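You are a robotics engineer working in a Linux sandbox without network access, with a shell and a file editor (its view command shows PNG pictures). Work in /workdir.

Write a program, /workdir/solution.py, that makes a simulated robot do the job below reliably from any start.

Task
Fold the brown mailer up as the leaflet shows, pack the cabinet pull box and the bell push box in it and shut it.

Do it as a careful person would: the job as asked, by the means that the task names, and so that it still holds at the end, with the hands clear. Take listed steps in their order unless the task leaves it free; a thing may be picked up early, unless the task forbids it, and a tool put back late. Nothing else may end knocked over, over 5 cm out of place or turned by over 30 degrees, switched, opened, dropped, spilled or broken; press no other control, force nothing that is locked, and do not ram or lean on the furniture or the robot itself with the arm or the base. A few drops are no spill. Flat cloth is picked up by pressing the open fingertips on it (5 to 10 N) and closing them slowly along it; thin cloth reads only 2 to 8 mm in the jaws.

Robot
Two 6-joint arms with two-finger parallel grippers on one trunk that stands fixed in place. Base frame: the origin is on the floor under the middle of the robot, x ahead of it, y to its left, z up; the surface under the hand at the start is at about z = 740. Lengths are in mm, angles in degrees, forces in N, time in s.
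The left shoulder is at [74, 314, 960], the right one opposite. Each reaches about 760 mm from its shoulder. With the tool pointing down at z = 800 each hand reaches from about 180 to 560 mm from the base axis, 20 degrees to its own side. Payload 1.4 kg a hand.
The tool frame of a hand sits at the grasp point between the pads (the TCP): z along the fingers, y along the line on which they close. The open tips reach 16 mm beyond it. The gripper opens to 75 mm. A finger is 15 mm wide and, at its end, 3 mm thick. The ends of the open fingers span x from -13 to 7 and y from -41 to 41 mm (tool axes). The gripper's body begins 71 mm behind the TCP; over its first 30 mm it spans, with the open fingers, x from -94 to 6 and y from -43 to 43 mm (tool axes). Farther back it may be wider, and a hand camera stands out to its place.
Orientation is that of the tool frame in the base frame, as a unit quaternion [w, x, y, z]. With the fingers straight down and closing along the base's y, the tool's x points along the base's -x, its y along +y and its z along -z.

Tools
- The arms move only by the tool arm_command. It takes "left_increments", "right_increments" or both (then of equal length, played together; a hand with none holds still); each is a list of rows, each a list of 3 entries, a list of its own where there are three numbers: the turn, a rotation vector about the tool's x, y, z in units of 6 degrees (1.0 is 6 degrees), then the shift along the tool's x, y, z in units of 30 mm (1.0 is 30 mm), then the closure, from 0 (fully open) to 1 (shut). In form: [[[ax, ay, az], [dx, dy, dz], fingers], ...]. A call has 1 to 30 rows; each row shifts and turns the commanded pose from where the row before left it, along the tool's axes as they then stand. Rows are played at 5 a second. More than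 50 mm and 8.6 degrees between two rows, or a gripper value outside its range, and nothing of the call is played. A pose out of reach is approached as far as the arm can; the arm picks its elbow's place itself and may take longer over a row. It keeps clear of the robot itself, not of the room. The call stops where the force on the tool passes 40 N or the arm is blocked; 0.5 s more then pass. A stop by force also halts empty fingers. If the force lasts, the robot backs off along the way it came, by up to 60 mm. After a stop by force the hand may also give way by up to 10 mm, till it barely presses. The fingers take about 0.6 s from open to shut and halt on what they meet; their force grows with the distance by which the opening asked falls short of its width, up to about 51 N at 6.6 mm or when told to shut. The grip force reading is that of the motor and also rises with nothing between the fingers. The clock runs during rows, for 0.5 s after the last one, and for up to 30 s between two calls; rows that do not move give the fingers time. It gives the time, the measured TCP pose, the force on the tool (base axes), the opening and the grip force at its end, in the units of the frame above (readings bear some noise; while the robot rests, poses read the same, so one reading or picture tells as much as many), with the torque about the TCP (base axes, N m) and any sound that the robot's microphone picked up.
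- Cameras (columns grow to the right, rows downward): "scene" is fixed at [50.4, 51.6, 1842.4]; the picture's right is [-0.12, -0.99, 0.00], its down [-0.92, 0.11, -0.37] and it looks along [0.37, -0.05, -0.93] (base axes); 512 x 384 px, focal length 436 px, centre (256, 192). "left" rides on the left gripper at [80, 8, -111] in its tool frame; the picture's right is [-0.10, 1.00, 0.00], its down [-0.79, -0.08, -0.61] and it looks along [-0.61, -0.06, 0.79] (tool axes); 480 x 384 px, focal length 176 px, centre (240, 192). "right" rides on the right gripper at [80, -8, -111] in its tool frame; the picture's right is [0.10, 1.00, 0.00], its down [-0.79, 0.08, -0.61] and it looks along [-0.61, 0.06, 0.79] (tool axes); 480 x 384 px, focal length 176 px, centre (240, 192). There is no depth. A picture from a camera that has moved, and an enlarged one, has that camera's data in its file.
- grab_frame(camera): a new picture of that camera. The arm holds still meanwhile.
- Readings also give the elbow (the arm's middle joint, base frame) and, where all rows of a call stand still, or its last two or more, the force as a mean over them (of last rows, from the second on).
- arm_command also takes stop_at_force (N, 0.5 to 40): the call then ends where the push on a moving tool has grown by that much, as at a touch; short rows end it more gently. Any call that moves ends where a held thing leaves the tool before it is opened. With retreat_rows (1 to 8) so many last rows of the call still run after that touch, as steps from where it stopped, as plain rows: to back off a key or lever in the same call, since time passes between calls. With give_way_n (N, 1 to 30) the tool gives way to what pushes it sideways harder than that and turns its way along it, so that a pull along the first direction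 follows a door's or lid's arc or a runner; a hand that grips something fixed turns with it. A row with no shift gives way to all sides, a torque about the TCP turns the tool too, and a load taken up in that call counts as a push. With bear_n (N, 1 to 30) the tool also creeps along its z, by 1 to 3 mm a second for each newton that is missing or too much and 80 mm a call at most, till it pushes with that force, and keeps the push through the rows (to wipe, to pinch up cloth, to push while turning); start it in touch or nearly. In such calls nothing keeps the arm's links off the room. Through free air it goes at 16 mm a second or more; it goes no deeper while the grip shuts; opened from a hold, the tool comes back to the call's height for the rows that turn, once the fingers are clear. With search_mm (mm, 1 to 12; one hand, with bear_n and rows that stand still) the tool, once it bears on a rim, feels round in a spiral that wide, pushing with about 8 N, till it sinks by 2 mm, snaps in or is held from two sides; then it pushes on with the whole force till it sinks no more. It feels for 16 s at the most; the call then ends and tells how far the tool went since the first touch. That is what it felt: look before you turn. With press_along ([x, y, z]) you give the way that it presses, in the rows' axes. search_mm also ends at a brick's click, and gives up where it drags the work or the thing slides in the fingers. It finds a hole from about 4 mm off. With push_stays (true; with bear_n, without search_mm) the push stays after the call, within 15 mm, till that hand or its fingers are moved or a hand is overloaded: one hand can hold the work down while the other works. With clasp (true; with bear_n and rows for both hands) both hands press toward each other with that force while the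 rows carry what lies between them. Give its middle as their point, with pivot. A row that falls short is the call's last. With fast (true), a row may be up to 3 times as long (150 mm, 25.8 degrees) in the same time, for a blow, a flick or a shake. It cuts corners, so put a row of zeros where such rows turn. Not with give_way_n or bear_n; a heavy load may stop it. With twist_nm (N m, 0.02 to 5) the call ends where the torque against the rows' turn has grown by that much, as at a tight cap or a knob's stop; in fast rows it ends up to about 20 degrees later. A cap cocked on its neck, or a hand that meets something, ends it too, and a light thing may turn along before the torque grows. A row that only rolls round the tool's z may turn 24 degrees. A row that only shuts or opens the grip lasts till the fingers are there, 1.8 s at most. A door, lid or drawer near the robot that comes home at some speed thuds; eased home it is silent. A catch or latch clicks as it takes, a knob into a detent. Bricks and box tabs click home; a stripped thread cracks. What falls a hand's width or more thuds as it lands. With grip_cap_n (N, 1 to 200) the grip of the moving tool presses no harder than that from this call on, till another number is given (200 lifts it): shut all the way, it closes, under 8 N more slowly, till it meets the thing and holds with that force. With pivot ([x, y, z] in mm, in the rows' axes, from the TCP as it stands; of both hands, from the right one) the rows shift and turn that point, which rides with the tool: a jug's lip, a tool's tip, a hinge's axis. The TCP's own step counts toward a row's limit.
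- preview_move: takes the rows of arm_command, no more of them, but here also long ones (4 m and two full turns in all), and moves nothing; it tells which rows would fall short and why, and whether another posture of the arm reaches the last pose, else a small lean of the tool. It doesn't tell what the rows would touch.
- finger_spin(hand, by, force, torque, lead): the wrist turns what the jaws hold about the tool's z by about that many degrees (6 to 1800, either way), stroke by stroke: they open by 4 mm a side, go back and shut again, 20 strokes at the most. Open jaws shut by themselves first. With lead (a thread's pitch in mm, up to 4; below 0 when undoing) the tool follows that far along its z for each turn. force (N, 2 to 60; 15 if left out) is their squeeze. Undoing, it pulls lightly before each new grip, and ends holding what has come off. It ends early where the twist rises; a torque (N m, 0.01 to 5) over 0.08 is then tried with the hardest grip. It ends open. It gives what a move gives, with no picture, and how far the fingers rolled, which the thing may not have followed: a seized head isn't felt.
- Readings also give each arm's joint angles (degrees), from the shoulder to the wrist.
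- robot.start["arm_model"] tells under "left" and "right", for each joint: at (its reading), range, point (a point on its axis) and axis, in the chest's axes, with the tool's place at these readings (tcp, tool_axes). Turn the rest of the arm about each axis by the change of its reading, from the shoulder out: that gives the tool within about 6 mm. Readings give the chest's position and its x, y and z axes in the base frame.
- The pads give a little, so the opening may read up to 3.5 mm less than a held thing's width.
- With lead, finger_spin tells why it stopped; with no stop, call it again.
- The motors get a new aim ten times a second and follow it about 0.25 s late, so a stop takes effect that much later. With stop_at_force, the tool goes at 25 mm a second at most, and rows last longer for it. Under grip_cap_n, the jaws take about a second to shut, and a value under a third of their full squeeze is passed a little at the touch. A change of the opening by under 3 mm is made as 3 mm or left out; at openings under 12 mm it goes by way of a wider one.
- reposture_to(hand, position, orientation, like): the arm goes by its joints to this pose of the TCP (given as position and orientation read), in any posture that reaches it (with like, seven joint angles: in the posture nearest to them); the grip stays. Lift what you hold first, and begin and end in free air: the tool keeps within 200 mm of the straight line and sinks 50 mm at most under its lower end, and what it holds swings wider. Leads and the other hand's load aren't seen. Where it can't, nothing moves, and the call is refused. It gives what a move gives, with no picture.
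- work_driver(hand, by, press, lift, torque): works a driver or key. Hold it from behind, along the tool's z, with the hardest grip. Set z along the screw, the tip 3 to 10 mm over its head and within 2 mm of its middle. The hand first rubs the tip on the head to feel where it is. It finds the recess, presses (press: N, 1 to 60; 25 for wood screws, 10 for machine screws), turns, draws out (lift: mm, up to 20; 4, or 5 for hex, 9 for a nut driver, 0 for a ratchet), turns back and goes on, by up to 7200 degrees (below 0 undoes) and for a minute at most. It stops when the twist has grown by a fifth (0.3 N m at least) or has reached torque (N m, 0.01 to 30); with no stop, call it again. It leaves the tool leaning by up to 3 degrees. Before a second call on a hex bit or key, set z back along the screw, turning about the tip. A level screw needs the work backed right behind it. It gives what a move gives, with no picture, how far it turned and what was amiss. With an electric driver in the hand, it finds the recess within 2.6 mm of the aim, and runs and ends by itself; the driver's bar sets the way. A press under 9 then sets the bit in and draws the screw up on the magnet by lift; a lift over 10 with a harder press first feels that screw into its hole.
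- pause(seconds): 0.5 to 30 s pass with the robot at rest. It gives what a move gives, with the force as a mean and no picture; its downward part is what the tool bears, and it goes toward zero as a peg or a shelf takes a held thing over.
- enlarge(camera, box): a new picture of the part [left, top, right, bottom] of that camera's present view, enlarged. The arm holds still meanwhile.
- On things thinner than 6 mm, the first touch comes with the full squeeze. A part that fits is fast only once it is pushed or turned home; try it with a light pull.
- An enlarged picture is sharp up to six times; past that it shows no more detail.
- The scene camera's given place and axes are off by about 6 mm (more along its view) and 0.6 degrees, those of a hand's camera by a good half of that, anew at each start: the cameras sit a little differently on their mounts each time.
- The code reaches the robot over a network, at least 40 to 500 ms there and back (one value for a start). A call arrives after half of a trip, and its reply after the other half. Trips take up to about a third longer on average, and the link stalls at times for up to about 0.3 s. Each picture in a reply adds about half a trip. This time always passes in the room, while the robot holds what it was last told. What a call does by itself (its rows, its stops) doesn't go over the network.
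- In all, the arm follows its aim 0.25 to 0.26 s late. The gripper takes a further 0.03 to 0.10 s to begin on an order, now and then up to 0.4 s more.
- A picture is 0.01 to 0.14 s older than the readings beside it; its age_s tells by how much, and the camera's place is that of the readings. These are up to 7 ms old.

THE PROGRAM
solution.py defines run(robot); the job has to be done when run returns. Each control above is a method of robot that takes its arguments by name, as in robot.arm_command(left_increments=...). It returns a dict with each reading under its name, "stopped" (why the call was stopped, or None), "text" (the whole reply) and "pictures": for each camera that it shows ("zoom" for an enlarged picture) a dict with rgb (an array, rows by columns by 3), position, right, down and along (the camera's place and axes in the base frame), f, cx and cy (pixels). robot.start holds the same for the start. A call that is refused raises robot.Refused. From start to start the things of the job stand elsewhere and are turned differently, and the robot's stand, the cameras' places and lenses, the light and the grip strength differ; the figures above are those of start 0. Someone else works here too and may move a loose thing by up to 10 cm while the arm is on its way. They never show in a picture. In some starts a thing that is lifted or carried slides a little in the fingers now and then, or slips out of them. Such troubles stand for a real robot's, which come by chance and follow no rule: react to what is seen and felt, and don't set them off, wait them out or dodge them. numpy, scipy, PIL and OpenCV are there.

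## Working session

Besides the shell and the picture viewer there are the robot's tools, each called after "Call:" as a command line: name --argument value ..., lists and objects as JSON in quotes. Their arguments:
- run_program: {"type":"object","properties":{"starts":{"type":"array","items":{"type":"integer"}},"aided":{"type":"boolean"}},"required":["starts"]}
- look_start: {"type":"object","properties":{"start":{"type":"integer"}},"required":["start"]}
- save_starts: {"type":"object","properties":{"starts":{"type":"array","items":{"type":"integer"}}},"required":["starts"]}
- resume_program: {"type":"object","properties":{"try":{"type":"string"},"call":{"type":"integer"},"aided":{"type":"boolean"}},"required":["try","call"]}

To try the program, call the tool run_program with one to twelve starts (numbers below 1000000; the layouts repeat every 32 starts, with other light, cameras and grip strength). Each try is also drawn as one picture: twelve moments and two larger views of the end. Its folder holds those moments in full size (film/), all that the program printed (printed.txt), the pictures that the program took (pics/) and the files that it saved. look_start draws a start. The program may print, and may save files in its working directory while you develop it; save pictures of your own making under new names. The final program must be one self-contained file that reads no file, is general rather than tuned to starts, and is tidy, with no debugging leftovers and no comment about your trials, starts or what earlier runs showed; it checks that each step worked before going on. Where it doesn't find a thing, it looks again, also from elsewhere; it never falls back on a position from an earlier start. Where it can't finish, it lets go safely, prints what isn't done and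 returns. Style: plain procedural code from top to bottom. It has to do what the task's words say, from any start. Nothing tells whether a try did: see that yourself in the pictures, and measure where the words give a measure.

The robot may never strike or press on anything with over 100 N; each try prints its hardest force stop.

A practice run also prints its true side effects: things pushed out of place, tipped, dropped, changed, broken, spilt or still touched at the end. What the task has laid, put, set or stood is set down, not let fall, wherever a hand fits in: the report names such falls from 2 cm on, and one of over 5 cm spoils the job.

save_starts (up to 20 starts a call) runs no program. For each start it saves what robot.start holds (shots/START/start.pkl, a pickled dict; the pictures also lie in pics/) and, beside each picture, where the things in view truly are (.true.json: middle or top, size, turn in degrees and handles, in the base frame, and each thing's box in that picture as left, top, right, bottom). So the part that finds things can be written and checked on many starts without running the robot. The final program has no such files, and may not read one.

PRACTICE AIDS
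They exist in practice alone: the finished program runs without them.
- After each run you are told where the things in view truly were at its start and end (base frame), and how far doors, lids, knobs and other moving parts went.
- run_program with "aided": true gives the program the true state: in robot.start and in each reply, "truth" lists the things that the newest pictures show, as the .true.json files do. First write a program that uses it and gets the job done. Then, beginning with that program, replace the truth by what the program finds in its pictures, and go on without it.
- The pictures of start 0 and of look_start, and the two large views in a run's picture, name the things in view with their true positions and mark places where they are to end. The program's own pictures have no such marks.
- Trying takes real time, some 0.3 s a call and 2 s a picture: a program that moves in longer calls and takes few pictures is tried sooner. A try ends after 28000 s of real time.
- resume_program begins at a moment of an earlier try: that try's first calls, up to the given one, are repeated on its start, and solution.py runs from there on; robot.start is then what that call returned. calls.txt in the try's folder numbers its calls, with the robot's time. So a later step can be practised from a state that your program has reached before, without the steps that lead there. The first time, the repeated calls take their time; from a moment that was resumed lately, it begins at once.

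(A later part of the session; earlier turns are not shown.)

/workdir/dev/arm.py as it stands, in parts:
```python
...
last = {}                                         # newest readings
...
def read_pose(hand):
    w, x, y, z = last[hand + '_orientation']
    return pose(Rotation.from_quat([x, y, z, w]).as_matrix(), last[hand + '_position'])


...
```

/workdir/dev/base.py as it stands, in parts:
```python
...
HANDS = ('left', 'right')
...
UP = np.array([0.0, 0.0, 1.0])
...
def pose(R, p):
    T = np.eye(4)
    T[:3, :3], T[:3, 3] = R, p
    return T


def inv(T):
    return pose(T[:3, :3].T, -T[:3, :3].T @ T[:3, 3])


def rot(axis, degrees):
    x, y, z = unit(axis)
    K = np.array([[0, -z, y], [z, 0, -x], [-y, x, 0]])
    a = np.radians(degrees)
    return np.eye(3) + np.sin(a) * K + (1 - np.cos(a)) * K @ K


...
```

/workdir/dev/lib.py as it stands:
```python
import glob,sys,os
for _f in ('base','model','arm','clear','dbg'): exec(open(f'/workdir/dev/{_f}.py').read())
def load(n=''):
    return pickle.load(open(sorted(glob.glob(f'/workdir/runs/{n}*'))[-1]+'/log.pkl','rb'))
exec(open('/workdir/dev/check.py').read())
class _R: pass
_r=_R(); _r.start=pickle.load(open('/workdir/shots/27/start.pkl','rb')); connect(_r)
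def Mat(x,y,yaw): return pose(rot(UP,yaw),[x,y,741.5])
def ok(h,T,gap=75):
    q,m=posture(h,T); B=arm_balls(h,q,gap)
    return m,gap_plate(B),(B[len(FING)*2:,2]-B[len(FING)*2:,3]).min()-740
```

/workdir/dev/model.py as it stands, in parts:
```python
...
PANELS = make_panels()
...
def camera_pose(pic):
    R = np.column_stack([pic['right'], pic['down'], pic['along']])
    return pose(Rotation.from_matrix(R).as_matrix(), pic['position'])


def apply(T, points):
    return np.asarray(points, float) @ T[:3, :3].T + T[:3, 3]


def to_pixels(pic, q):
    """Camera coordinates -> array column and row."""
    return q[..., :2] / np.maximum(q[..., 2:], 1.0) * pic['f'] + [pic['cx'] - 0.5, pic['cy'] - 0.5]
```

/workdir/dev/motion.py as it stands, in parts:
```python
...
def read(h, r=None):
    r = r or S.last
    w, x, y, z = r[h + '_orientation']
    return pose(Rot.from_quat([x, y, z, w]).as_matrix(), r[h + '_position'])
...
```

```bash
cd /workdir && cat dry.py dev/check.py dev/flatfit.py dev/cal2.py sheet.py film.py; cat dev/e16.py dev/e17.py dev/e19.py
```

```text
# kinematic dry run of solution.py: dry.py START
import sys,pickle,runpy,numpy as np,os,json,glob
from scipy.spatial.transform import Rotation as R
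st=pickle.load(open(f'/workdir/shots/{sys.argv[1]}/start.pkl','rb'))
st['truth']=json.load(open(f'/workdir/shots/{sys.argv[1]}/pics/000_scene.true.json'))['things']
os.makedirs('/tmp/dry',exist_ok=True); os.chdir('/tmp/dry')
G=runpy.run_path('/workdir/solution.py'); g=G['run'].__globals__
exec(open('/workdir/dev/check.py').read(),g)
class Robot:
    class Refused(Exception): pass
    start=st
    def __init__(s):
        s.s={k:v for k,v in st.items() if k not in('pictures','arm_model')}; s.T={}; s.n=0
        for h in('left','right'):
            w,x,y,z=st[h+'_orientation']; s.T[h]=g['pose'](R.from_quat([x,y,z,w]).as_matrix(),st[h+'_position'])
    def arm_command(s,**k):
        worst=[999,999,999,999]; n=max(len(k.get(h+'_increments') or []) for h in g['HANDS'])
        if not hasattr(s,'q'): s.q={h:g['read_joints'](h) for h in g['HANDS']}; s.gap={h:75 for h in g['HANDS']}
        TT=dict(s.T); hit={}
        for i in range(n):
            for h in g['HANDS']:
                if k.get(h+'_increments'):
                    a,d,f=k[h+'_increments'][i]; TT[h]=TT[h]@g['twist'](np.r_[np.array(d)*30,np.array(a)*6]); s.q[h]=g['inverse'](h,TT[h],s.q[h],False)[0]; s.gap[h]=75*(1-f)
            if i%2==0 or i==n-1:
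                B={h:g['arm_balls'](h,s.q[h],s.gap[h]) for h in g['HANDS']}
                for h in g['HANDS']:
                    if k.get(h+'_increments'):
                        q=g['arms'][h]; A=g['arm_balls'](h,s.q[h]-q['lean']+g['joint_error'](h,s.q[h]),s.gap[h]); A=A[A[:,3]>0]
                        for nm,v in g['gap_panels'](A,g['world']['M'],g['world']['angles']).items(): hit[h[0]+':'+nm]=min(v,hit.get(h[0]+':'+nm,99))
                worst=np.minimum(worst,[g['gap_between'](B['left'],B['right']),min(map(g['gap_plate'],B.values())),g['margin']('left',s.q['left']),g['margin']('right',s.q['right'])])
        s.n+=1
        hit={k:round(v) for k,v in hit.items() if v<3}
        if hit: print('  !! call',s.n,'panels',hit)
        if worst[0]<25 or worst[1]<20 or min(worst[2:])<4: print('  !! call',s.n,'arms,plate,jl,jr',np.round(worst),s.q['left'].round() if worst[2]<4 else '',s.q['right'].round() if worst[3]<4 else '')
        for h in('left','right'):
            rows=k.get(h+'_increments')
            if not rows: continue
            assert len(rows)<=30
            for a,d,f in rows:
                assert np.linalg.norm(a)*6<=8.6 and np.linalg.norm(d)*30<=50 and 0<=f<=1,(a,d,f)
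                s.T[h]=s.T[h]@g['twist'](np.r_[np.array(d)*30,np.array(a)*6])
            q=g['arms'][h]['q']; T=g['forward'](h,q)[0]
            x,y,z,w=R.from_matrix(T[:3,:3]).as_quat(); s.s[h+'_orientation']=[w,x,y,z]; s.s[h+'_position']=list(T[:3,3]); s.s[h+'_joint angles']=list(np.insert(q,2,0)); s.s[h+'_finger_gap']=75*(1-f); n=len(rows)
        s.s['t']=round(s.s['t']+n*.2+.7,1); return dict(s.s,pictures={},stopped=None,text='')
    def resume(s,S):
        s.s=dict(S['last']); s.T={h:S['arms'][h]['sent'] for h in g['HANDS']}; s.q={h:S['arms'][h]['q'] for h in g['HANDS']}; s.gap={h:75*(1-S['arms'][h]['grip']) for h in g['HANDS']}
    def reposture_to(s,**k): return dict(s.s)
    def preview_move(s,**k): return dict(text="")
    def pause(s,seconds): s.s['t']+=seconds; return dict(s.s)
    def grab_frame(s,camera): return dict(pictures=st['pictures'])
    def enlarge(s,camera,box): return dict(pictures={'zoom':st['pictures'][camera]})
r=Robot(); G['run'](r); print('dry ok, t=',r.s['t'])
FING=FINGER
def gap_between(A,B):
    from scipy.spatial.distance import cdist
    return (cdist(A[:,:3],B[:,:3])-A[:,3:]-B[:,3]).min()
def gap_plate(A):
    A=A[A[:,0]<400]; A=A[np.hypot(A[:,0]-70,np.abs(A[:,1])-300)>110]
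    if not len(A): return 200
    d=np.maximum(np.abs(A[:,:3]-[32,0,886])-[133,425,7],0)
    return (np.linalg.norm(d,axis=1)-A[:,3]).min()
def gap_panels(A,M,ang):
    out={}
    for n,F in panel_frames(ang).items():
        p=apply(inv(M@F),A[:,:3]); o=PANELS[n][3]; a=o; b=np.roll(o,-1,0)
        t=np.clip(((p[:,None,:2]-a)*(b-a)).sum(-1)/((b-a)**2).sum(-1),0,1)
        d=np.linalg.norm(p[:,None,:2]-a-t[...,None]*(b-a),axis=-1).min(1)*~inside(o,p[:,:2])
        out[n]=(np.hypot(d,np.maximum(np.abs(p[:,2])-1.5,0))-A[:,3]).min()
    return out
def margin(h,q):
    lo,hi=arms[h]['range'].T
    return min((q-lo).min(),(hi-q).min(),q[2]-25)
exec(open('/workdir/dev/motion.py').read()); exec(open('/workdir/dev/model.py').read())
import pickle,glob
from scipy.ndimage import map_coordinates
def brown(pic):
    im=cv2.GaussianBlur(pic['rgb'].astype('f4'),(0,0),0.7)
    return (im[...,0]-im[...,2])/(im.sum(-1)+60), im.mean(-1)
def twist(d):
    return pose(Rot.from_rotvec(d[3:]).as_matrix(),d[:3])
def flatfit(pic,M,verbose=False):
    """returns camera<-mailer"""
    B,L=brown(pic); T=inv(camera_pose(pic))@M
    im=cv2.GaussianBlur(pic['rgb'].astype('f4'),(0,0),0.7); RB=im[...,0]-im[...,2]
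    keep=~RIM_SLIT; at=RIM_AT[keep]; out=RIM_OUT[keep]
    for rng_ in (25,18,12,8,5,3,3,2):
        cam=inv(T)[:3,3]; P=at.copy(); P[:,2]=np.where(((cam-at)*out).sum(1)>0,-1.5,1.5)
        q=apply(T,P); uv=to_pixels(pic,q); tan=np.cross([0,0,1],out)
        t=to_pixels(pic,apply(T,P+tan))-uv; n=np.stack([t[:,1],-t[:,0]],1); n/=np.linalg.norm(n,axis=1,keepdims=True)+1e-9
        n*=np.sign(((to_pixels(pic,apply(T,P+out))-uv)*n).sum(1))[:,None]
        s=np.arange(-rng_-2,rng_+2.1,0.5); pts=uv[:,None]+s[None,:,None]*n[:,None]
        g=lambda I:map_coordinates(I,[pts[...,1],pts[...,0]],order=1,cval=np.nan)
        b=g(B); l=g(L); rb=g(RB)
        score=(b[:,:-8]-b[:,8:]); score[(l[:,8:]<48)|np.isnan(score)]=0
        j=score.argmax(1); ok=(score.max(1)>0.06)&(q[:,2]>20)
        d=np.nan_to_num(np.maximum(rb[:,:-1]-rb[:,1:],0))**2; sm=(s[:-1]+s[1:])/2
        w=d*(np.abs(sm[None]-s[j+4][:,None])<2); e=(w*sm).sum(1)/(w.sum(1)+1e-9)
        z=q[:,2:]; dq=np.c_[n*pic['f']/z,-(n*q[:,:2]).sum(1,keepdims=True)*pic['f']/z**2]
        J=np.c_[dq,np.cross(q,dq)][ok]; e=e[ok]; x=np.zeros(6)
        for it in range(6):
            r=e-J@x; W=1/(1+(r/max(0.4,rng_/6))**2)
            x=np.linalg.solve(J.T@(J*W[:,None])+np.diag([1/100]*3+[100]*3),J.T@(W*e))
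        T=twist(x)@T
    return T,ok.sum(),np.median(np.abs(r)),uv[ok]
def mailer_truth(tr):
    m=[t for t in tr if t['name']=='brown mailer'][0]
    A=[];Bq=[]
    key={'wall top':'top','outer wall':'outer','inner wall':'inner','lid wing':'wing','front wall':'front','back wall':'back','tuck flap':'flap'}
    yaw=m['yaw']; ys=[yaw]
    M=pose(rot([0,0,1],yaw),[*m['centre'][:2],741.5])
    return M
if __name__=='__main__':
  for st in (15,11,27):
    D=pickle.load(open(f'/workdir/runs/007_start{st}/log.pkl','rb')); M=mailer_truth(D['start']['truth'])
    for e in D['log'][1:]:
        T,n,res,uv=flatfit(e['pic'],M); h=e['cam']
        C=camera_pose(e['pic']); Ct=M@inv(T); Tr=read(h,e['state']); Tt=Ct@inv(C)@Tr
        e['true']=Tt; e['n']=n; e['res']=res
        if st==15: print(st,h,n,round(res,2),'dp',Tt[:3,3]-Tr[:3,3],'dcam',Ct[:3,3]-C[:3,3],'dR',np.degrees(Rot.from_matrix(Tt[:3,:3]@Tr[:3,:3].T).as_rotvec()),np.array(e['state'][h+'_joint angles']))
    pickle.dump(D,open(f'/workdir/dev/cal{st}.pkl','wb'))
exec(open('/workdir/dev/lib.py').read())
class R: pass
np.set_printoptions(precision=2)
for st in (11,15,27):
    D=pickle.load(open(f'/workdir/dev/cal{st}.pkl','rb')); r=R(); r.start=D['start']; connect(r)
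    out={}
    for h in HANDS:
        E=[e for e in D['log'][1:] if e['cam']==h and e['n']>100 and e['res']<0.3]
        Q=[];C=[];W=[]
        for e in E:
            last.update(e['state']); Q.append(read_joints(h)); c=inv(read_pose(h))@camera_pose(e['pic']); C.append(c); W.append(e['true']@c)
        def res(x,raw=False):
            o=[]
            for q,c,w in zip(Q,C,W):
                P=forward(h,q+joint_error(h,q,x[:6]))[0]@c@twist(x[6:12])
                o.append(np.r_[P[:3,3]-w[:3,3],rotvec(P[:3,:3]@w[:3,:3].T)])
            o=np.array(o)
            return o if raw else np.r_[(o*[1,1,1,3,3,3]).ravel(),x[:6]/3,x[6:9]/3,x[9:12]/.4]
        x=least_squares(res,np.zeros(12)).x; out[h]=(x[:6].round(2).tolist(),x[6:].round(2).tolist()); print(res(x,True).std(0))
    print(st,out)
import sys,glob,numpy as np,cv2
# usage: sheet.py run|last cols [scale] [ids or a:b]
d=sorted(glob.glob('/workdir/runs/*'))[-1] if sys.argv[1]=='last' else sorted(glob.glob(f'/workdir/runs/{sys.argv[1]}*'))[-1]
c=int(sys.argv[2]); sc=float(sys.argv[3]) if len(sys.argv)>3 else 1
fs=[f for f in sorted(glob.glob(d+'/pics/*.png'),key=lambda f:int(f.split('/')[-1].split('_')[0])) if '/000_' not in f]
sel=sys.argv[4:]
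if sel and sel[0].isalpha():
    fs=[f for f in fs if sel[0] in f.split('/')[-1]]; sel=sel[1:]
if sel:
    if ':' in sel[0]: fs=eval('fs['+sel[0]+']')
    else: fs=[f for f in fs if str(int(f.split('/')[-1].split('_')[0])) in sel]
ims=[]
for f in fs:
    im=cv2.imread(f); t=np.zeros((384,512,3),np.uint8); t[:im.shape[0],:im.shape[1]]=im[:384,:512]
    t=cv2.resize(t,None,fx=sc,fy=sc,interpolation=cv2.INTER_AREA)
    cv2.putText(t,f.split('/')[-1][:-4],(2,14),0,0.5,(0,255,255),1); ims.append(t)
while len(ims)%c: ims.append(ims[0]*0)
cv2.imwrite('/workdir/pics/s.png',np.vstack([np.hstack(ims[i:i+c]) for i in range(0,len(ims),c)]))
print(d,len(fs))
import sys,glob,numpy as np,cv2
# film.py run cols scale x0 y0 x1 y1 [idx...]
d=sorted(glob.glob('/workdir/runs/'+('' if sys.argv[1]=='last' else sys.argv[1])+'*'))[-1]
c=int(sys.argv[2]); sc=float(sys.argv[3]); x0,y0,x1,y1=map(int,sys.argv[4:8])
fs=sorted(glob.glob(d+'/film/*.png'))
if sys.argv[8:]: fs=[fs[int(i)] for i in sys.argv[8:]]
ims=[]
for f in fs:
    t=cv2.resize(cv2.imread(f)[y0:y1,x0:x1],None,fx=sc,fy=sc,interpolation=cv2.INTER_CUBIC); t=(255*(t/255.)**.75).astype('u1')
    cv2.putText(t,f.split('/')[-1][:-4],(2,14),0,0.5,(0,255,255),1); ims.append(t)
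while len(ims)%c: ims.append(ims[0]*0)
cv2.imwrite('/workdir/pics/s.png',np.vstack([np.hstack(ims[i:i+c]) for i in range(0,len(ims),c)])); print(cv2.imread(fs[0]).shape)
def see(dry=None):
    swing({h:rest_pose(h) for h in HANDS}); snap('scene'); print('see',tstr())
    if not robot.dry: world['M']=true_M(); world['angles'].update(KNOWN)
    elif dry is not None: world['M']=dry
def run(r):
    S=begin(r); use_cal(27); C=flat_pose(400,10,-90); world['angles'].update(KNOWN)
    if STAGE<1:
        shift_mailer(C); see(C); mark('square')
    if STAGE<2:
        for h in ('right','left'):
            hold(OTHER[h],slant(180,72),15,-15,14)
            fold_ear(h,'front'); fold_ear(h,'back'); swing({h:rest_pose(h)}); let_go(OTHER[h]); see()
        mark('ears')
    h='right'
    if STAGE<3:
        for k in range(3):
            if prise(h,(172,0),(1,0),63.8,(0,-1),18,45) or robot.dry: break
        mark('prised')
    hold(OTHER[h],slant(180,72),15,-15,20); roll_side(h); swing({h:rest_pose(h)}); let_go(OTHER[h]); see(); mark('side')
STAGE=0
def see(dry=None):
    swing({h:rest_pose(h) for h in HANDS}); snap('scene'); print('see',tstr())
    if not robot.dry: world['M']=true_M(); world['angles'].update(KNOWN)
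    elif dry is not None: world['M']=dry
def run(r):
    S=begin(r); use_cal(27); world['angles'].update(KNOWN)
    hold('left', slant(180,68), 35, 22, 14)
    h='right'; arms[h]['tip']=TIP
    swing({h: at(h, slant(160,60), [50,-115,90])}, grip=1)
    move({h: at(h, slant(160,60), [50,-100,42])}, step=15)
    sweep_wall(h, -1, [(75, 46, 50, 160, 60), (100, 44, 50, 138, 55), (125, 46, 50, 138, 60), (145, 48, 50, 138, 65)])
    snap('scene')
    for f in (10,15,20,26):
        move({h: at(h, slant(138,68), [50,-14,8])}, step=8, push={h: -f*UP}, rest=2); show(h, 'press %d'%f, world['M'])
    snap('right'); snap('left')
    def back():
        move({h: at(h, slant(138, 60), [50, -45, 46])}, step=10, push={h: 0 * UP})
        move({h: at(h, slant(160, 60), [50, -100, 46])}, step=10, rest=3); show(h,'rest',world['M'])
    back()
    for wait in (0,0,30):
        for a,r_,x,he,d in [(100, 44, 50, 138, 55), (125, 46, 50, 138, 60), (145, 48, 50, 138, 65)]:
            c, s = np.cos(np.radians(a)), np.sin(np.radians(a))
            move({h: at(h, slant(he, d), [x, -(HALF_Y + r_ * c + 5 * s), r_ * s - 5 * c])}, step=12, push={h: own(h, [0, s, c]) * 4})
        move({h: at(h, slant(138,68), [50,-14,8])}, step=8, push={h: -22*UP}, rest=2)
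        for k in range(2*(wait>0)): last.update(robot.pause(seconds=wait))
        show(h, 'again', world['M']); back()
    last.update(robot.pause(seconds=30)); show(h,'later',world['M'])
    move({h: shifted(aim(h),80*UP)}); let_go('left'); see(); mark('over')
def run(r):
    S=begin(r); use_cal(27); h='right'; world['M']=M=flat_pose(446,-2,-88.3)
    def P(z,x=94): return at(h, slant(180,90)@rot([0,1,0],-22), [x,-10,z])
    move({h:shifted(aim(h),75*UP)},step=15); show(h,'up',M)
    move({'left':aim('left')},push={'left':0*UP}); move({'left':aim('left')},grip=0.5,rest=2); let_go('left'); swing({'left':rest_pose('left')})
    snap('scene'); print(tstr())
    move({h:P(80)},grip=1,rest=3); settle(h); show(h,'over',M)
    for f in (3,8,14,22):
        move({h:P(68)},step=4,push={h:-f*UP},rest=2); show(h,'press %d'%f,M)
    print(last['text'][-700:] if 'truth' not in last['text'] else last['text'].split('truth')[0][-300:]); print([k for k in last if not k.startswith(('left_','right_'))])
    move({h:P(68)},push={h:0*UP}); move({h:P(140)},step=15); show(h,'off',M)
    swing({h:rest_pose(h)}); snap('scene'); snap('left'); print(tstr()); mark('pressed')
```

```bash
cd /workdir && python3 - <<'E'
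import cv2,numpy as np
ims=[]
for s in range(16):
    im=cv2.imread(f'shots/{s}/pics/000_scene.png'); im=cv2.resize(im,None,fx=0.85,fy=0.85,interpolation=cv2.INTER_AREA); cv2.putText(im,str(s),(2,16),0,0.6,(0,255,255),2); ims.append(im)
cv2.imwrite('pics/s.png',np.vstack([np.hstack(ims[i:i+4]) for i in range(0,16,4)]))
E
cat shots/27/pics/000_scene.true.json | python3 -c "
import json,sys
d=json.load(sys.stdin)
for t in d['things']:
    if 'mailer ' not in t['name']: print(t)
print([k for k in d])"; cat tab.py | head -30
```

```text
{'name': 'brown mailer', 'centre': [400.0, 18.0, 741.0], 'size': [196.0, 123.0, 3.0], 'yaw': -85.0, 'tilt': 0, 'foot_top_z': [740.0, 743.0], 'box': [208, 204, 279, 275]}
{'name': 'cabinet pull box', 'centre': [483.0, 303.0, 750.0], 'size': [140.0, 45.0, 21.0], 'yaw': 154.0, 'tilt': 0, 'foot_top_z': [740.0, 761.0], 'box': [142, 257, 169, 308]}
{'name': 'bell push box', 'centre': [556.0, -218.0, 750.0], 'size': [90.0, 50.0, 20.0], 'yaw': -144.0, 'tilt': 0, 'foot_top_z': [740.0, 760.0], 'box': [249, 148, 277, 168]}
{'name': 'leaflet', 'centre': [755.0, -404.0, 873.0], 'size': [420.0, 193.0, 265.0], 'yaw': -91.0, 'tilt': 0, 'foot_top_z': [740.0, 1005.0], 'box': [197, 0, 319, 143]}
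['time_s', 'things']
import json,glob,pickle,numpy as np
from collections import defaultdict
acc=defaultdict(list)
for i in range(32):
    T={}
    for f in glob.glob(f'shots/{i}/pics/*.true.json'):
        for t in json.load(open(f))['things']: T[t['name']]=t
    s=pickle.load(open(f'shots/{i}/start.pkl','rb'))
    m=T['brown mailer']
    def g(n): 
        t=T.get(n); return (t['centre'][:2],t['yaw'],t['size']) if t else None
    print(i,m['centre'],m['yaw'],m['size'],g('cabinet pull box'),g('bell push box'),g('leaflet'), s['pictures']['scene']['position'],s['pictures']['scene']['f'])
    a=np.radians(m['yaw']);R=np.array([[np.cos(a),-np.sin(a),0],[np.sin(a),np.cos(a),0],[0,0,1]])
    for n,t in T.items():
        if 'pivot' in t:
            acc[n].append(np.r_[R.T@(np.array(t['pivot'])-m['centre']),R.T@(np.array(t['centre'])-m['centre']),R.T@t['axis'],R.T@(np.array(t['handles'][0])-m['centre']) if 'handles' in t else [0,0,0],t['shut_open']])
        if n=='brown mailer inside': acc[n].append(np.r_[R.T@(np.array(t['top'])-m['centre']),t['size']])
        if 'mailer' not in n and n not in('cabinet pull box','bell push box','leaflet'): print('    ',n,t.get('centre'),t.get('size'))
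np.set_printoptions(precision=1,suppress=True,linewidth=200)
for n in sorted(acc): print(n,len(acc[n]),np.mean(acc[n],0),np.std(acc[n],0).max().round(1))
```

View /workdir/pics/s.png

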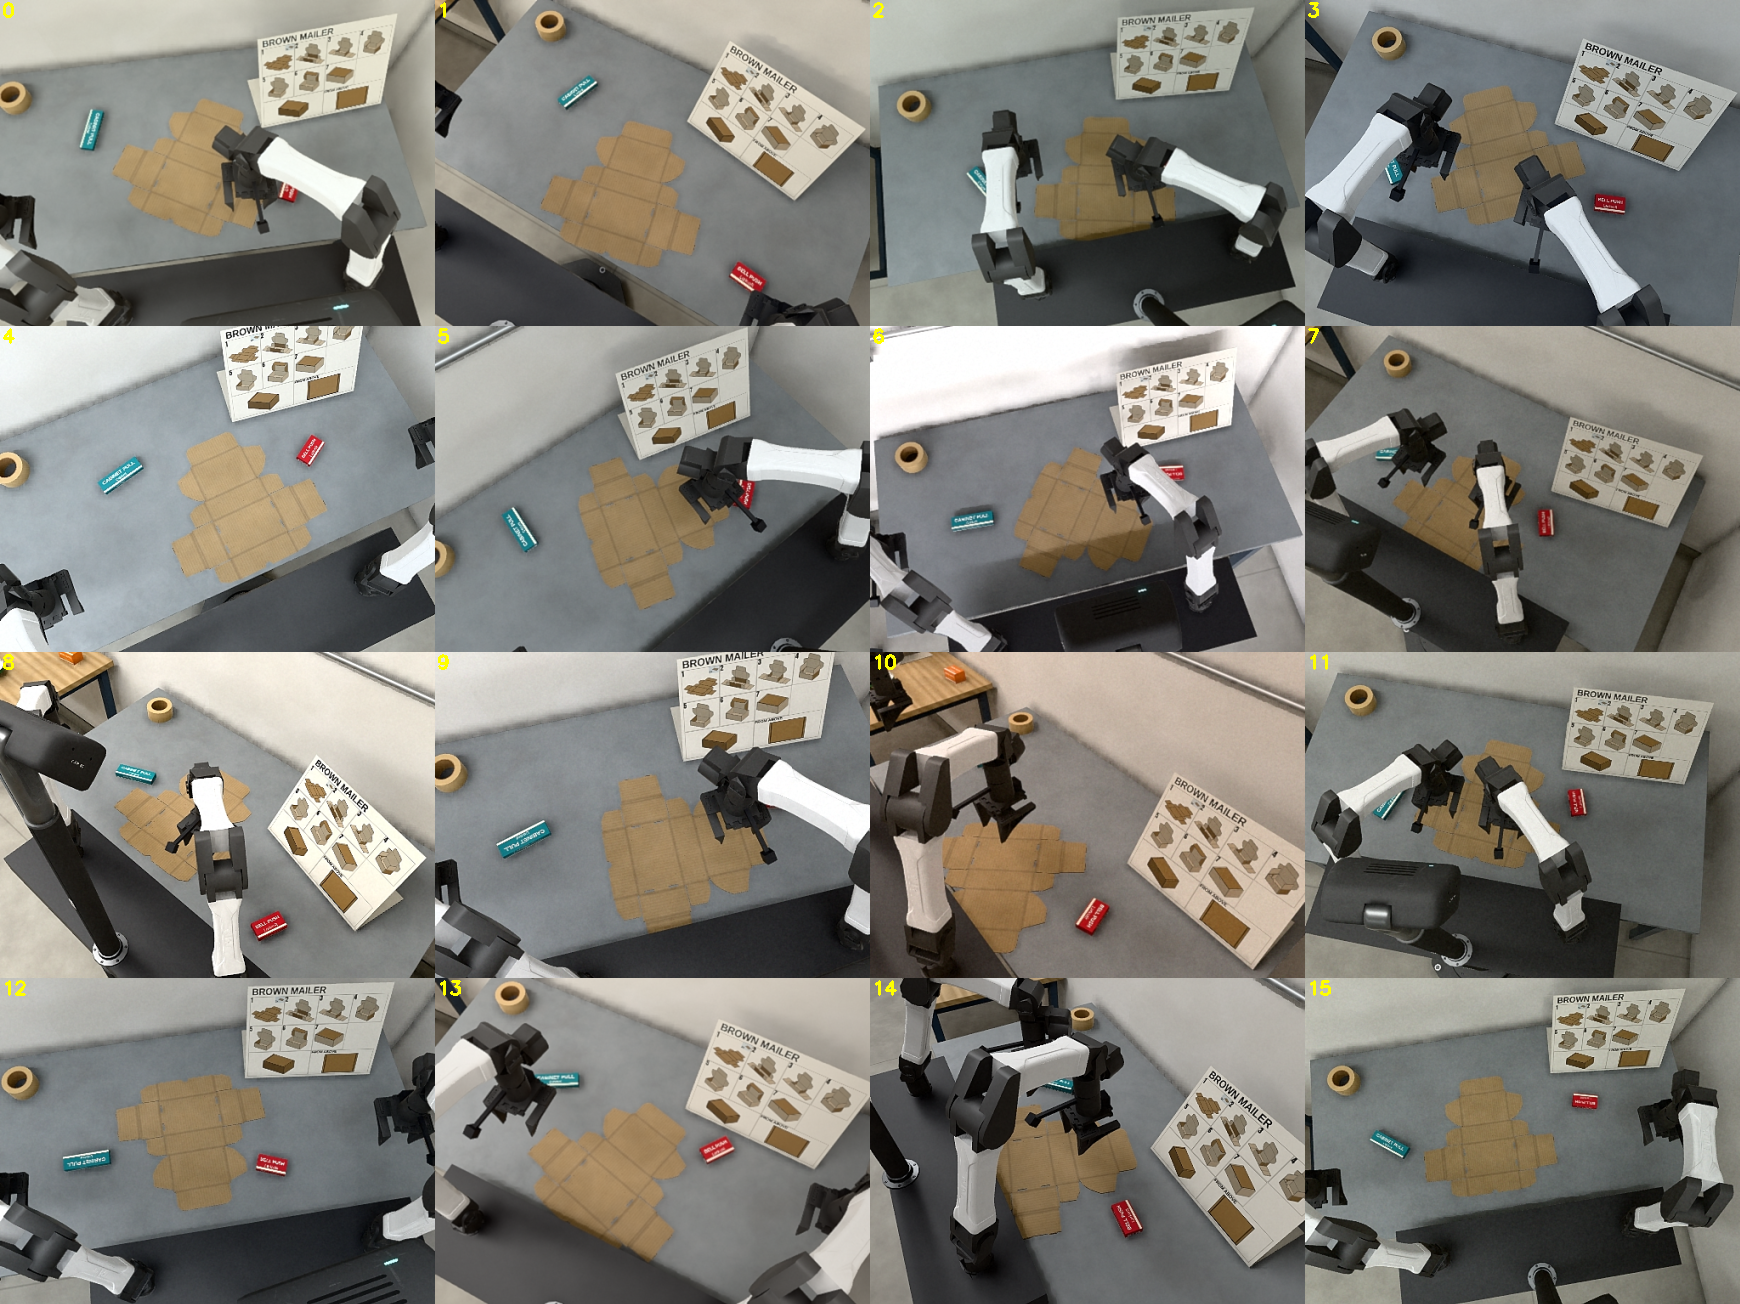

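```bash
cd /workdir && cat > t.py <<'E'
exec(open('/workdir/dev/lib.py').read())
import json
ims=[]
S=4.0
xs=np.arange(1000,50,-S); ys=np.arange(850,-850,-S)
P=np.stack(np.meshgrid(xs,ys,indexing='ij')+(np.full((len(xs),len(ys)),740.),),-1) if False else np.dstack([*np.meshgrid(xs,ys,indexing='ij'),np.full((len(xs),len(ys)),740.)])
px=lambda p:np.round(np.c_[(850-p[:,1])/S,(1000-p[:,0])/S]).astype(np.int32)
for s in range(32):
    st=pickle.load(open(f'shots/{s}/start.pkl','rb')); pic=st['pictures']['scene']
    uv=to_pixels(pic,apply(inv(camera_pose(pic)),P)).astype('f4')
    im=cv2.remap(pic['rgb'][...,::-1].copy(),uv[...,0],uv[...,1],1)
    F=Mat(410,110,-56)
    for n in PANELS: cv2.polylines(im,[px(apply(F,np.c_[PANELS[n][3],np.zeros(len(PANELS[n][3]))]))],True,(0,255,255),1)
    T={}
    for f in glob.glob(f'shots/{s}/pics/*.true.json'):
        for t in json.load(open(f))['things']: T[t['name']]=t
    for n,t in T.items():
        if 'mailer' in n or 'size' not in t: continue
        a,b=t['size'][:2]; c=np.array([(-a,-b,0),(a,-b,0),(a,b,0),(-a,b,0)])/2
        cv2.polylines(im,[px(apply(pose(rot(UP,t['yaw']),t['centre']),c))],True,(0,0,255),1)
    cv2.putText(im,str(s),(2,16),0,0.6,(0,255,255),2); ims.append(im)
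cv2.imwrite('pics/s.png',np.vstack([np.hstack(ims[i:i+4]) for i in range(0,32,4)]))
E
python3 t.py
```

```text
(no output)
```

View /workdir/pics/s.png

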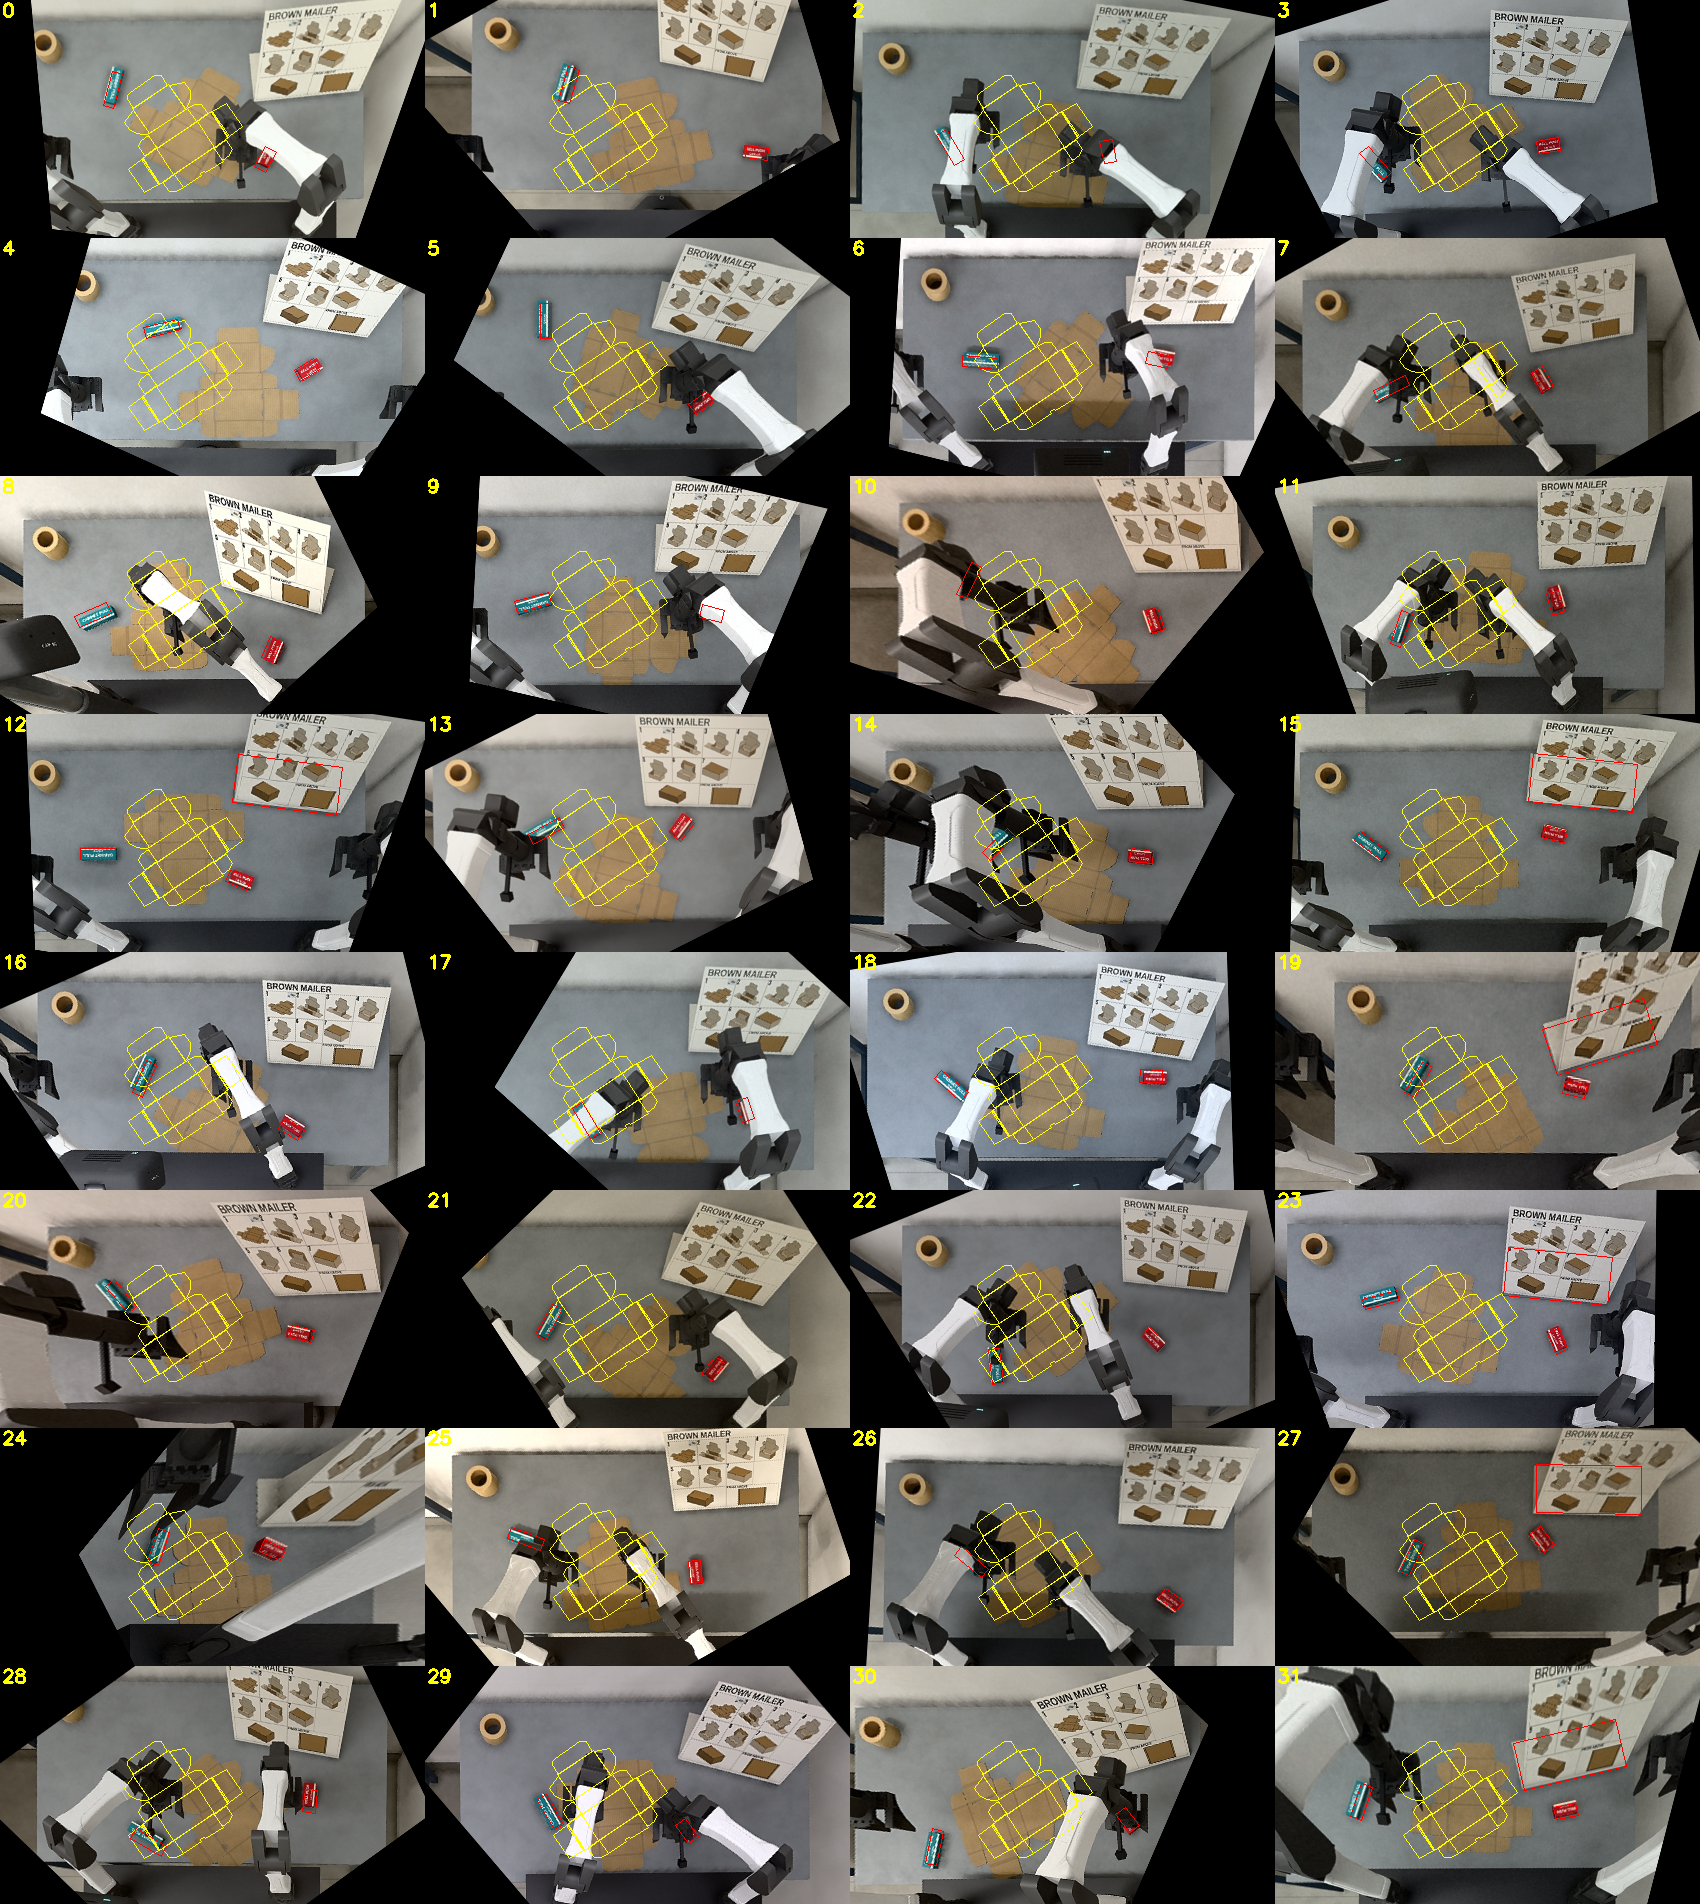

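```bash
cd /workdir && cat > t.py <<'E'
exec(open('/workdir/dev/lib.py').read())
import json
np.set_printoptions(precision=2)
rows={k:[] for k in('card','teal','red','leaf','table')}
for s in range(32):
    st=pickle.load(open(f'shots/{s}/start.pkl','rb'))
    T={}
    for f in glob.glob(f'shots/{s}/pics/*.true.json'):
        for t in json.load(open(f))['things']: T[t['name']]=t
    for cam,pic in st['pictures'].items():
        im=cv2.GaussianBlur(pic['rgb'].astype('f4'),(0,0),1)
        def col(P):
            q=apply(inv(camera_pose(pic)),P); uv=to_pixels(pic,q); ok=(q[:,2]>0)&(uv>0).all(1)&(uv<[im.shape[1]-1,383]).all(1)
            return im[uv[ok,1].round().astype(int),uv[ok,0].round().astype(int)]
        G=np.array([(x,y,740) for x in range(240,800,15) for y in range(-650,650,15)],float)
        c=col(G); l=c.mean(1); ch=np.ptp(c,axis=1)/l
        c=c[(l>50)&(l<200)&(ch<0.35)]
        if len(c)<100: continue
        g=np.median(c,0); rows['table'].append([s,*g])
        def feat(c):
            w=(c+4)/(g+4); return np.c_[(w[:,0]-w[:,2])/w.sum(1),(w[:,1]-(w[:,0]+w[:,2])/2)/w.sum(1),w.mean(1)]
        for k,n,a,b in(('card','brown mailer',90,55),('teal','cabinet pull box',50,8),('red','bell push box',30,8)):
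            t=T[n]; P=apply(pose(rot(UP,t['yaw']),[*t['centre'][:2],t['foot_top_z'][1]]),[(x,y,0) for x in np.linspace(-a,a,12) for y in np.linspace(-b,b,6)])
            f=feat(col(P)); f=f[np.abs(f[:,0])>0.1]
            if len(f)>30: rows[k].append([s,*np.median(f,0)])
        if cam=='scene':
            P=np.array([(x,y,800) for x in range(720,780,6) for y in range(-450,-250,10)],float); f=feat(col(P))
            if len(f)>20: rows['leaf'].append([s,*np.median(f[f[:,2]>=np.median(f[:,2])],0)])
for k,v in rows.items():
    if v: v=np.array(v); print(k,len(v),*[np.percentile(v[:,1:],p,axis=0) for p in(0,10,50,90,100)])
print([ (round(pickle.load(open(f'shots/{s}/start.pkl','rb'))['pictures']['left']['f'])) for s in range(0,32,3)])
print([ np.round(pickle.load(open(f'shots/{s}/start.pkl','rb'))['pictures']['scene']['position']).astype(int).tolist() for s in range(32)])
for s in range(0,32,4):
    st=pickle.load(open(f'shots/{s}/start.pkl','rb')); last.update(st)
    print(s,[ (inv(read_pose(h))@camera_pose(st['pictures'][h]))[:3,2:].T.ravel() for h in HANDS], st['left_position'],st['right_position'])
E
python3 t.py
```

```text
card 87 [0.14 0.01 0.68] [0.16 0.01 0.89] [0.17 0.01 0.96] [0.19 0.01 1.03] [0.22 0.02 1.07]
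teal 53 [-0.33  0.    0.15] [-0.29  0.06  0.74] [-0.21  0.09  0.87] [-0.15  0.12  1.05] [0.15 0.14 1.1 ]
red 65 [ 0.12 -0.33  0.16] [ 0.25 -0.25  0.54] [ 0.36 -0.18  0.75] [ 0.48 -0.12  0.91] [0.59 0.03 0.99]
leaf 32 [ 0.01 -0.    1.31] [0.03 0.   1.45] [0.03 0.   1.53] [0.04 0.   1.64] [0.04 0.   1.88]
table 96 [82.72 81.13 74.32] [108.75 109.79 110.39] [126.14 128.44 127.22] [145.32 145.52 144.91] [172.17 177.86 179.27]
[176, 176, 176, 176, 176, 176, 176, 176, 176, 176, 176]
[[50, 52, 1842], [203, -265, 1808], [159, 148, 1892], [177, -37, 1839], [212, 60, 1870], [202, 227, 1813], [-58, 58, 2218], [-36, -382, 2200], [-171, -477, 1932], [62, 154, 1871], [52, -778, 1672], [-92, -199, 2152], [45, 103, 1872], [128, -168, 1825], [114, -698, 1640], [168, 29, 1939], [-110, -360, 2208], [149, -6, 1837], [1, -24, 2175], [12, -4, 1475], [236, -818, 1580], [59, 403, 2187], [-62, -374, 2177], [102, -26, 1851], [-51, 864, 1260], [27, -302, 2237], [152, -165, 1910], [147, 217, 1898], [18, -401, 2100], [66, 354, 2123], [164, -596, 1712], [20, 15, 1483]]
0 [array([  -0.61,   -0.06,    0.79,   81.04,    7.54, -111.65]), array([  -0.61,    0.06,    0.79,   80.95,   -8.7 , -110.51])] [221.0, 502.8, 1014.1] [269.1, -43.8, 952.0]
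4 [array([  -0.61,   -0.06,    0.79,   80.89,    6.9 , -111.85]), array([  -0.61,    0.06,    0.79,   80.87,   -8.85, -110.71])] [290.5, 413.2, 951.6] [271.1, -574.5, 953.0]
8 [array([  -0.61,   -0.06,    0.79,   80.98,    8.97, -111.26]), array([  -0.61,    0.06,    0.79,   81.11,   -7.22, -110.83])] [174.6, 527.9, 969.4] [271.1, -4.0, 951.6]
12 [array([  -0.61,   -0.06,    0.79,   79.41,    8.03, -111.08]), array([  -0.61,    0.06,    0.79,   79.74,   -7.66, -110.74])] [251.7, 590.8, 950.9] [298.9, -398.4, 948.6]
16 [array([  -0.61,   -0.06,    0.79,   80.1 ,    8.8 , -111.13]), array([  -0.61,    0.06,    0.79,   80.68,   -6.83, -110.63])] [332.2, 520.1, 951.4] [301.8, -138.9, 1016.2]
20 [array([  -0.61,   -0.06,    0.79,   79.62,    8.25, -111.44]), array([  -0.61,    0.06,    0.79,   79.53,   -7.2 , -110.76])] [269.9, 448.8, 991.2] [308.7, -122.6, 990.5]
24 [array([  -0.61,   -0.06,    0.79,   80.54,    7.08, -111.39]), array([  -0.61,    0.06,    0.79,   80.54,   -8.68, -111.06])] [336.4, 507.1, 953.5] [254.5, -472.2, 976.6]
28 [array([  -0.61,   -0.06,    0.79,   79.55,    8.05, -111.45]), array([  -0.61,    0.06,    0.79,   79.86,   -8.09, -110.95])] [322.3, 78.4, 952.6] [336.7, -304.7, 951.6]
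```

```bash
cd /workdir && cat > t.py <<'E'
exec(open('/workdir/dev/lib.py').read())
st=pickle.load(open('shots/27/start.pkl','rb')); p=st['pictures']['left']; print({k:v for k,v in p.items() if k!='rgb'})
D=load('007_start27'); print([ (e['cam'],e.get('box')) for e in D['log']][:5], len(D['log']))
# leaflet geometry: project the truth block on a few pictures
import json
ims=[]
for s in (12,15,19,31):
    st=pickle.load(open(f'shots/{s}/start.pkl','rb')); T={}
    for f in glob.glob(f'shots/{s}/pics/*.true.json'):
        for t in json.load(open(f))['things']: T[t['name']]=t
    t=T['leaflet']; print(t); L=pose(rot(UP,t['yaw']),[*t['centre'][:2],740]); pic=st['pictures']['scene']
    im=cv2.resize(pic['rgb'][...,::-1].copy(),None,fx=1.5,fy=1.5)
    for back in (60,125,193):
        q=to_pixels(pic,apply(inv(camera_pose(pic))@L,[(-210,-96,0),(210,-96,0),(210,-96+back,265),(-210,-96+back,265)]))
        cv2.polylines(im,[(q*1.5).round().astype('i4')],True,(0,0,255),1)
    ims.append(im[:300,250:])
cv2.imwrite('pics/s.png',np.vstack([np.hstack(ims[:2]),np.hstack(ims[2:])]))
E
python3 t.py
```

```text
{'position': array([ 231.2,  545.2, 1064.2]), 'right': array([0.1, 1. , 0. ]), 'down': array([ 0.8, -0.1,  0.6]), 'along': array([ 0.6, -0. , -0.8]), 'f': 176.2, 'cx': 240.0, 'cy': 192.0, 'age_s': 0.049}
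[('scene', None), ('left', None), ('left', None), ('left', None), ('left', None)] 33
{'name': 'leaflet', 'centre': [719.0, -298.0, 873.0], 'size': [420.0, 193.0, 265.0], 'yaw': -97.0, 'tilt': 0, 'foot_top_z': [740.0, 1005.0], 'box': [0, 269, 96, 384]}
{'name': 'leaflet', 'centre': [726.0, -380.0, 873.0], 'size': [420.0, 193.0, 265.0], 'yaw': -96.0, 'tilt': 0, 'foot_top_z': [740.0, 1005.0], 'box': [0, 249, 90, 357]}
{'name': 'leaflet', 'centre': [662.0, -449.0, 873.0], 'size': [420.0, 193.0, 265.0], 'yaw': -73.0, 'tilt': 0, 'foot_top_z': [740.0, 1005.0], 'box': [0, 222, 69, 293]}
{'name': 'leaflet', 'centre': [645.0, -328.0, 873.0], 'size': [420.0, 193.0, 265.0], 'yaw': -77.0, 'tilt': 0, 'foot_top_z': [740.0, 1005.0], 'box': [0, 198, 136, 356]}
```

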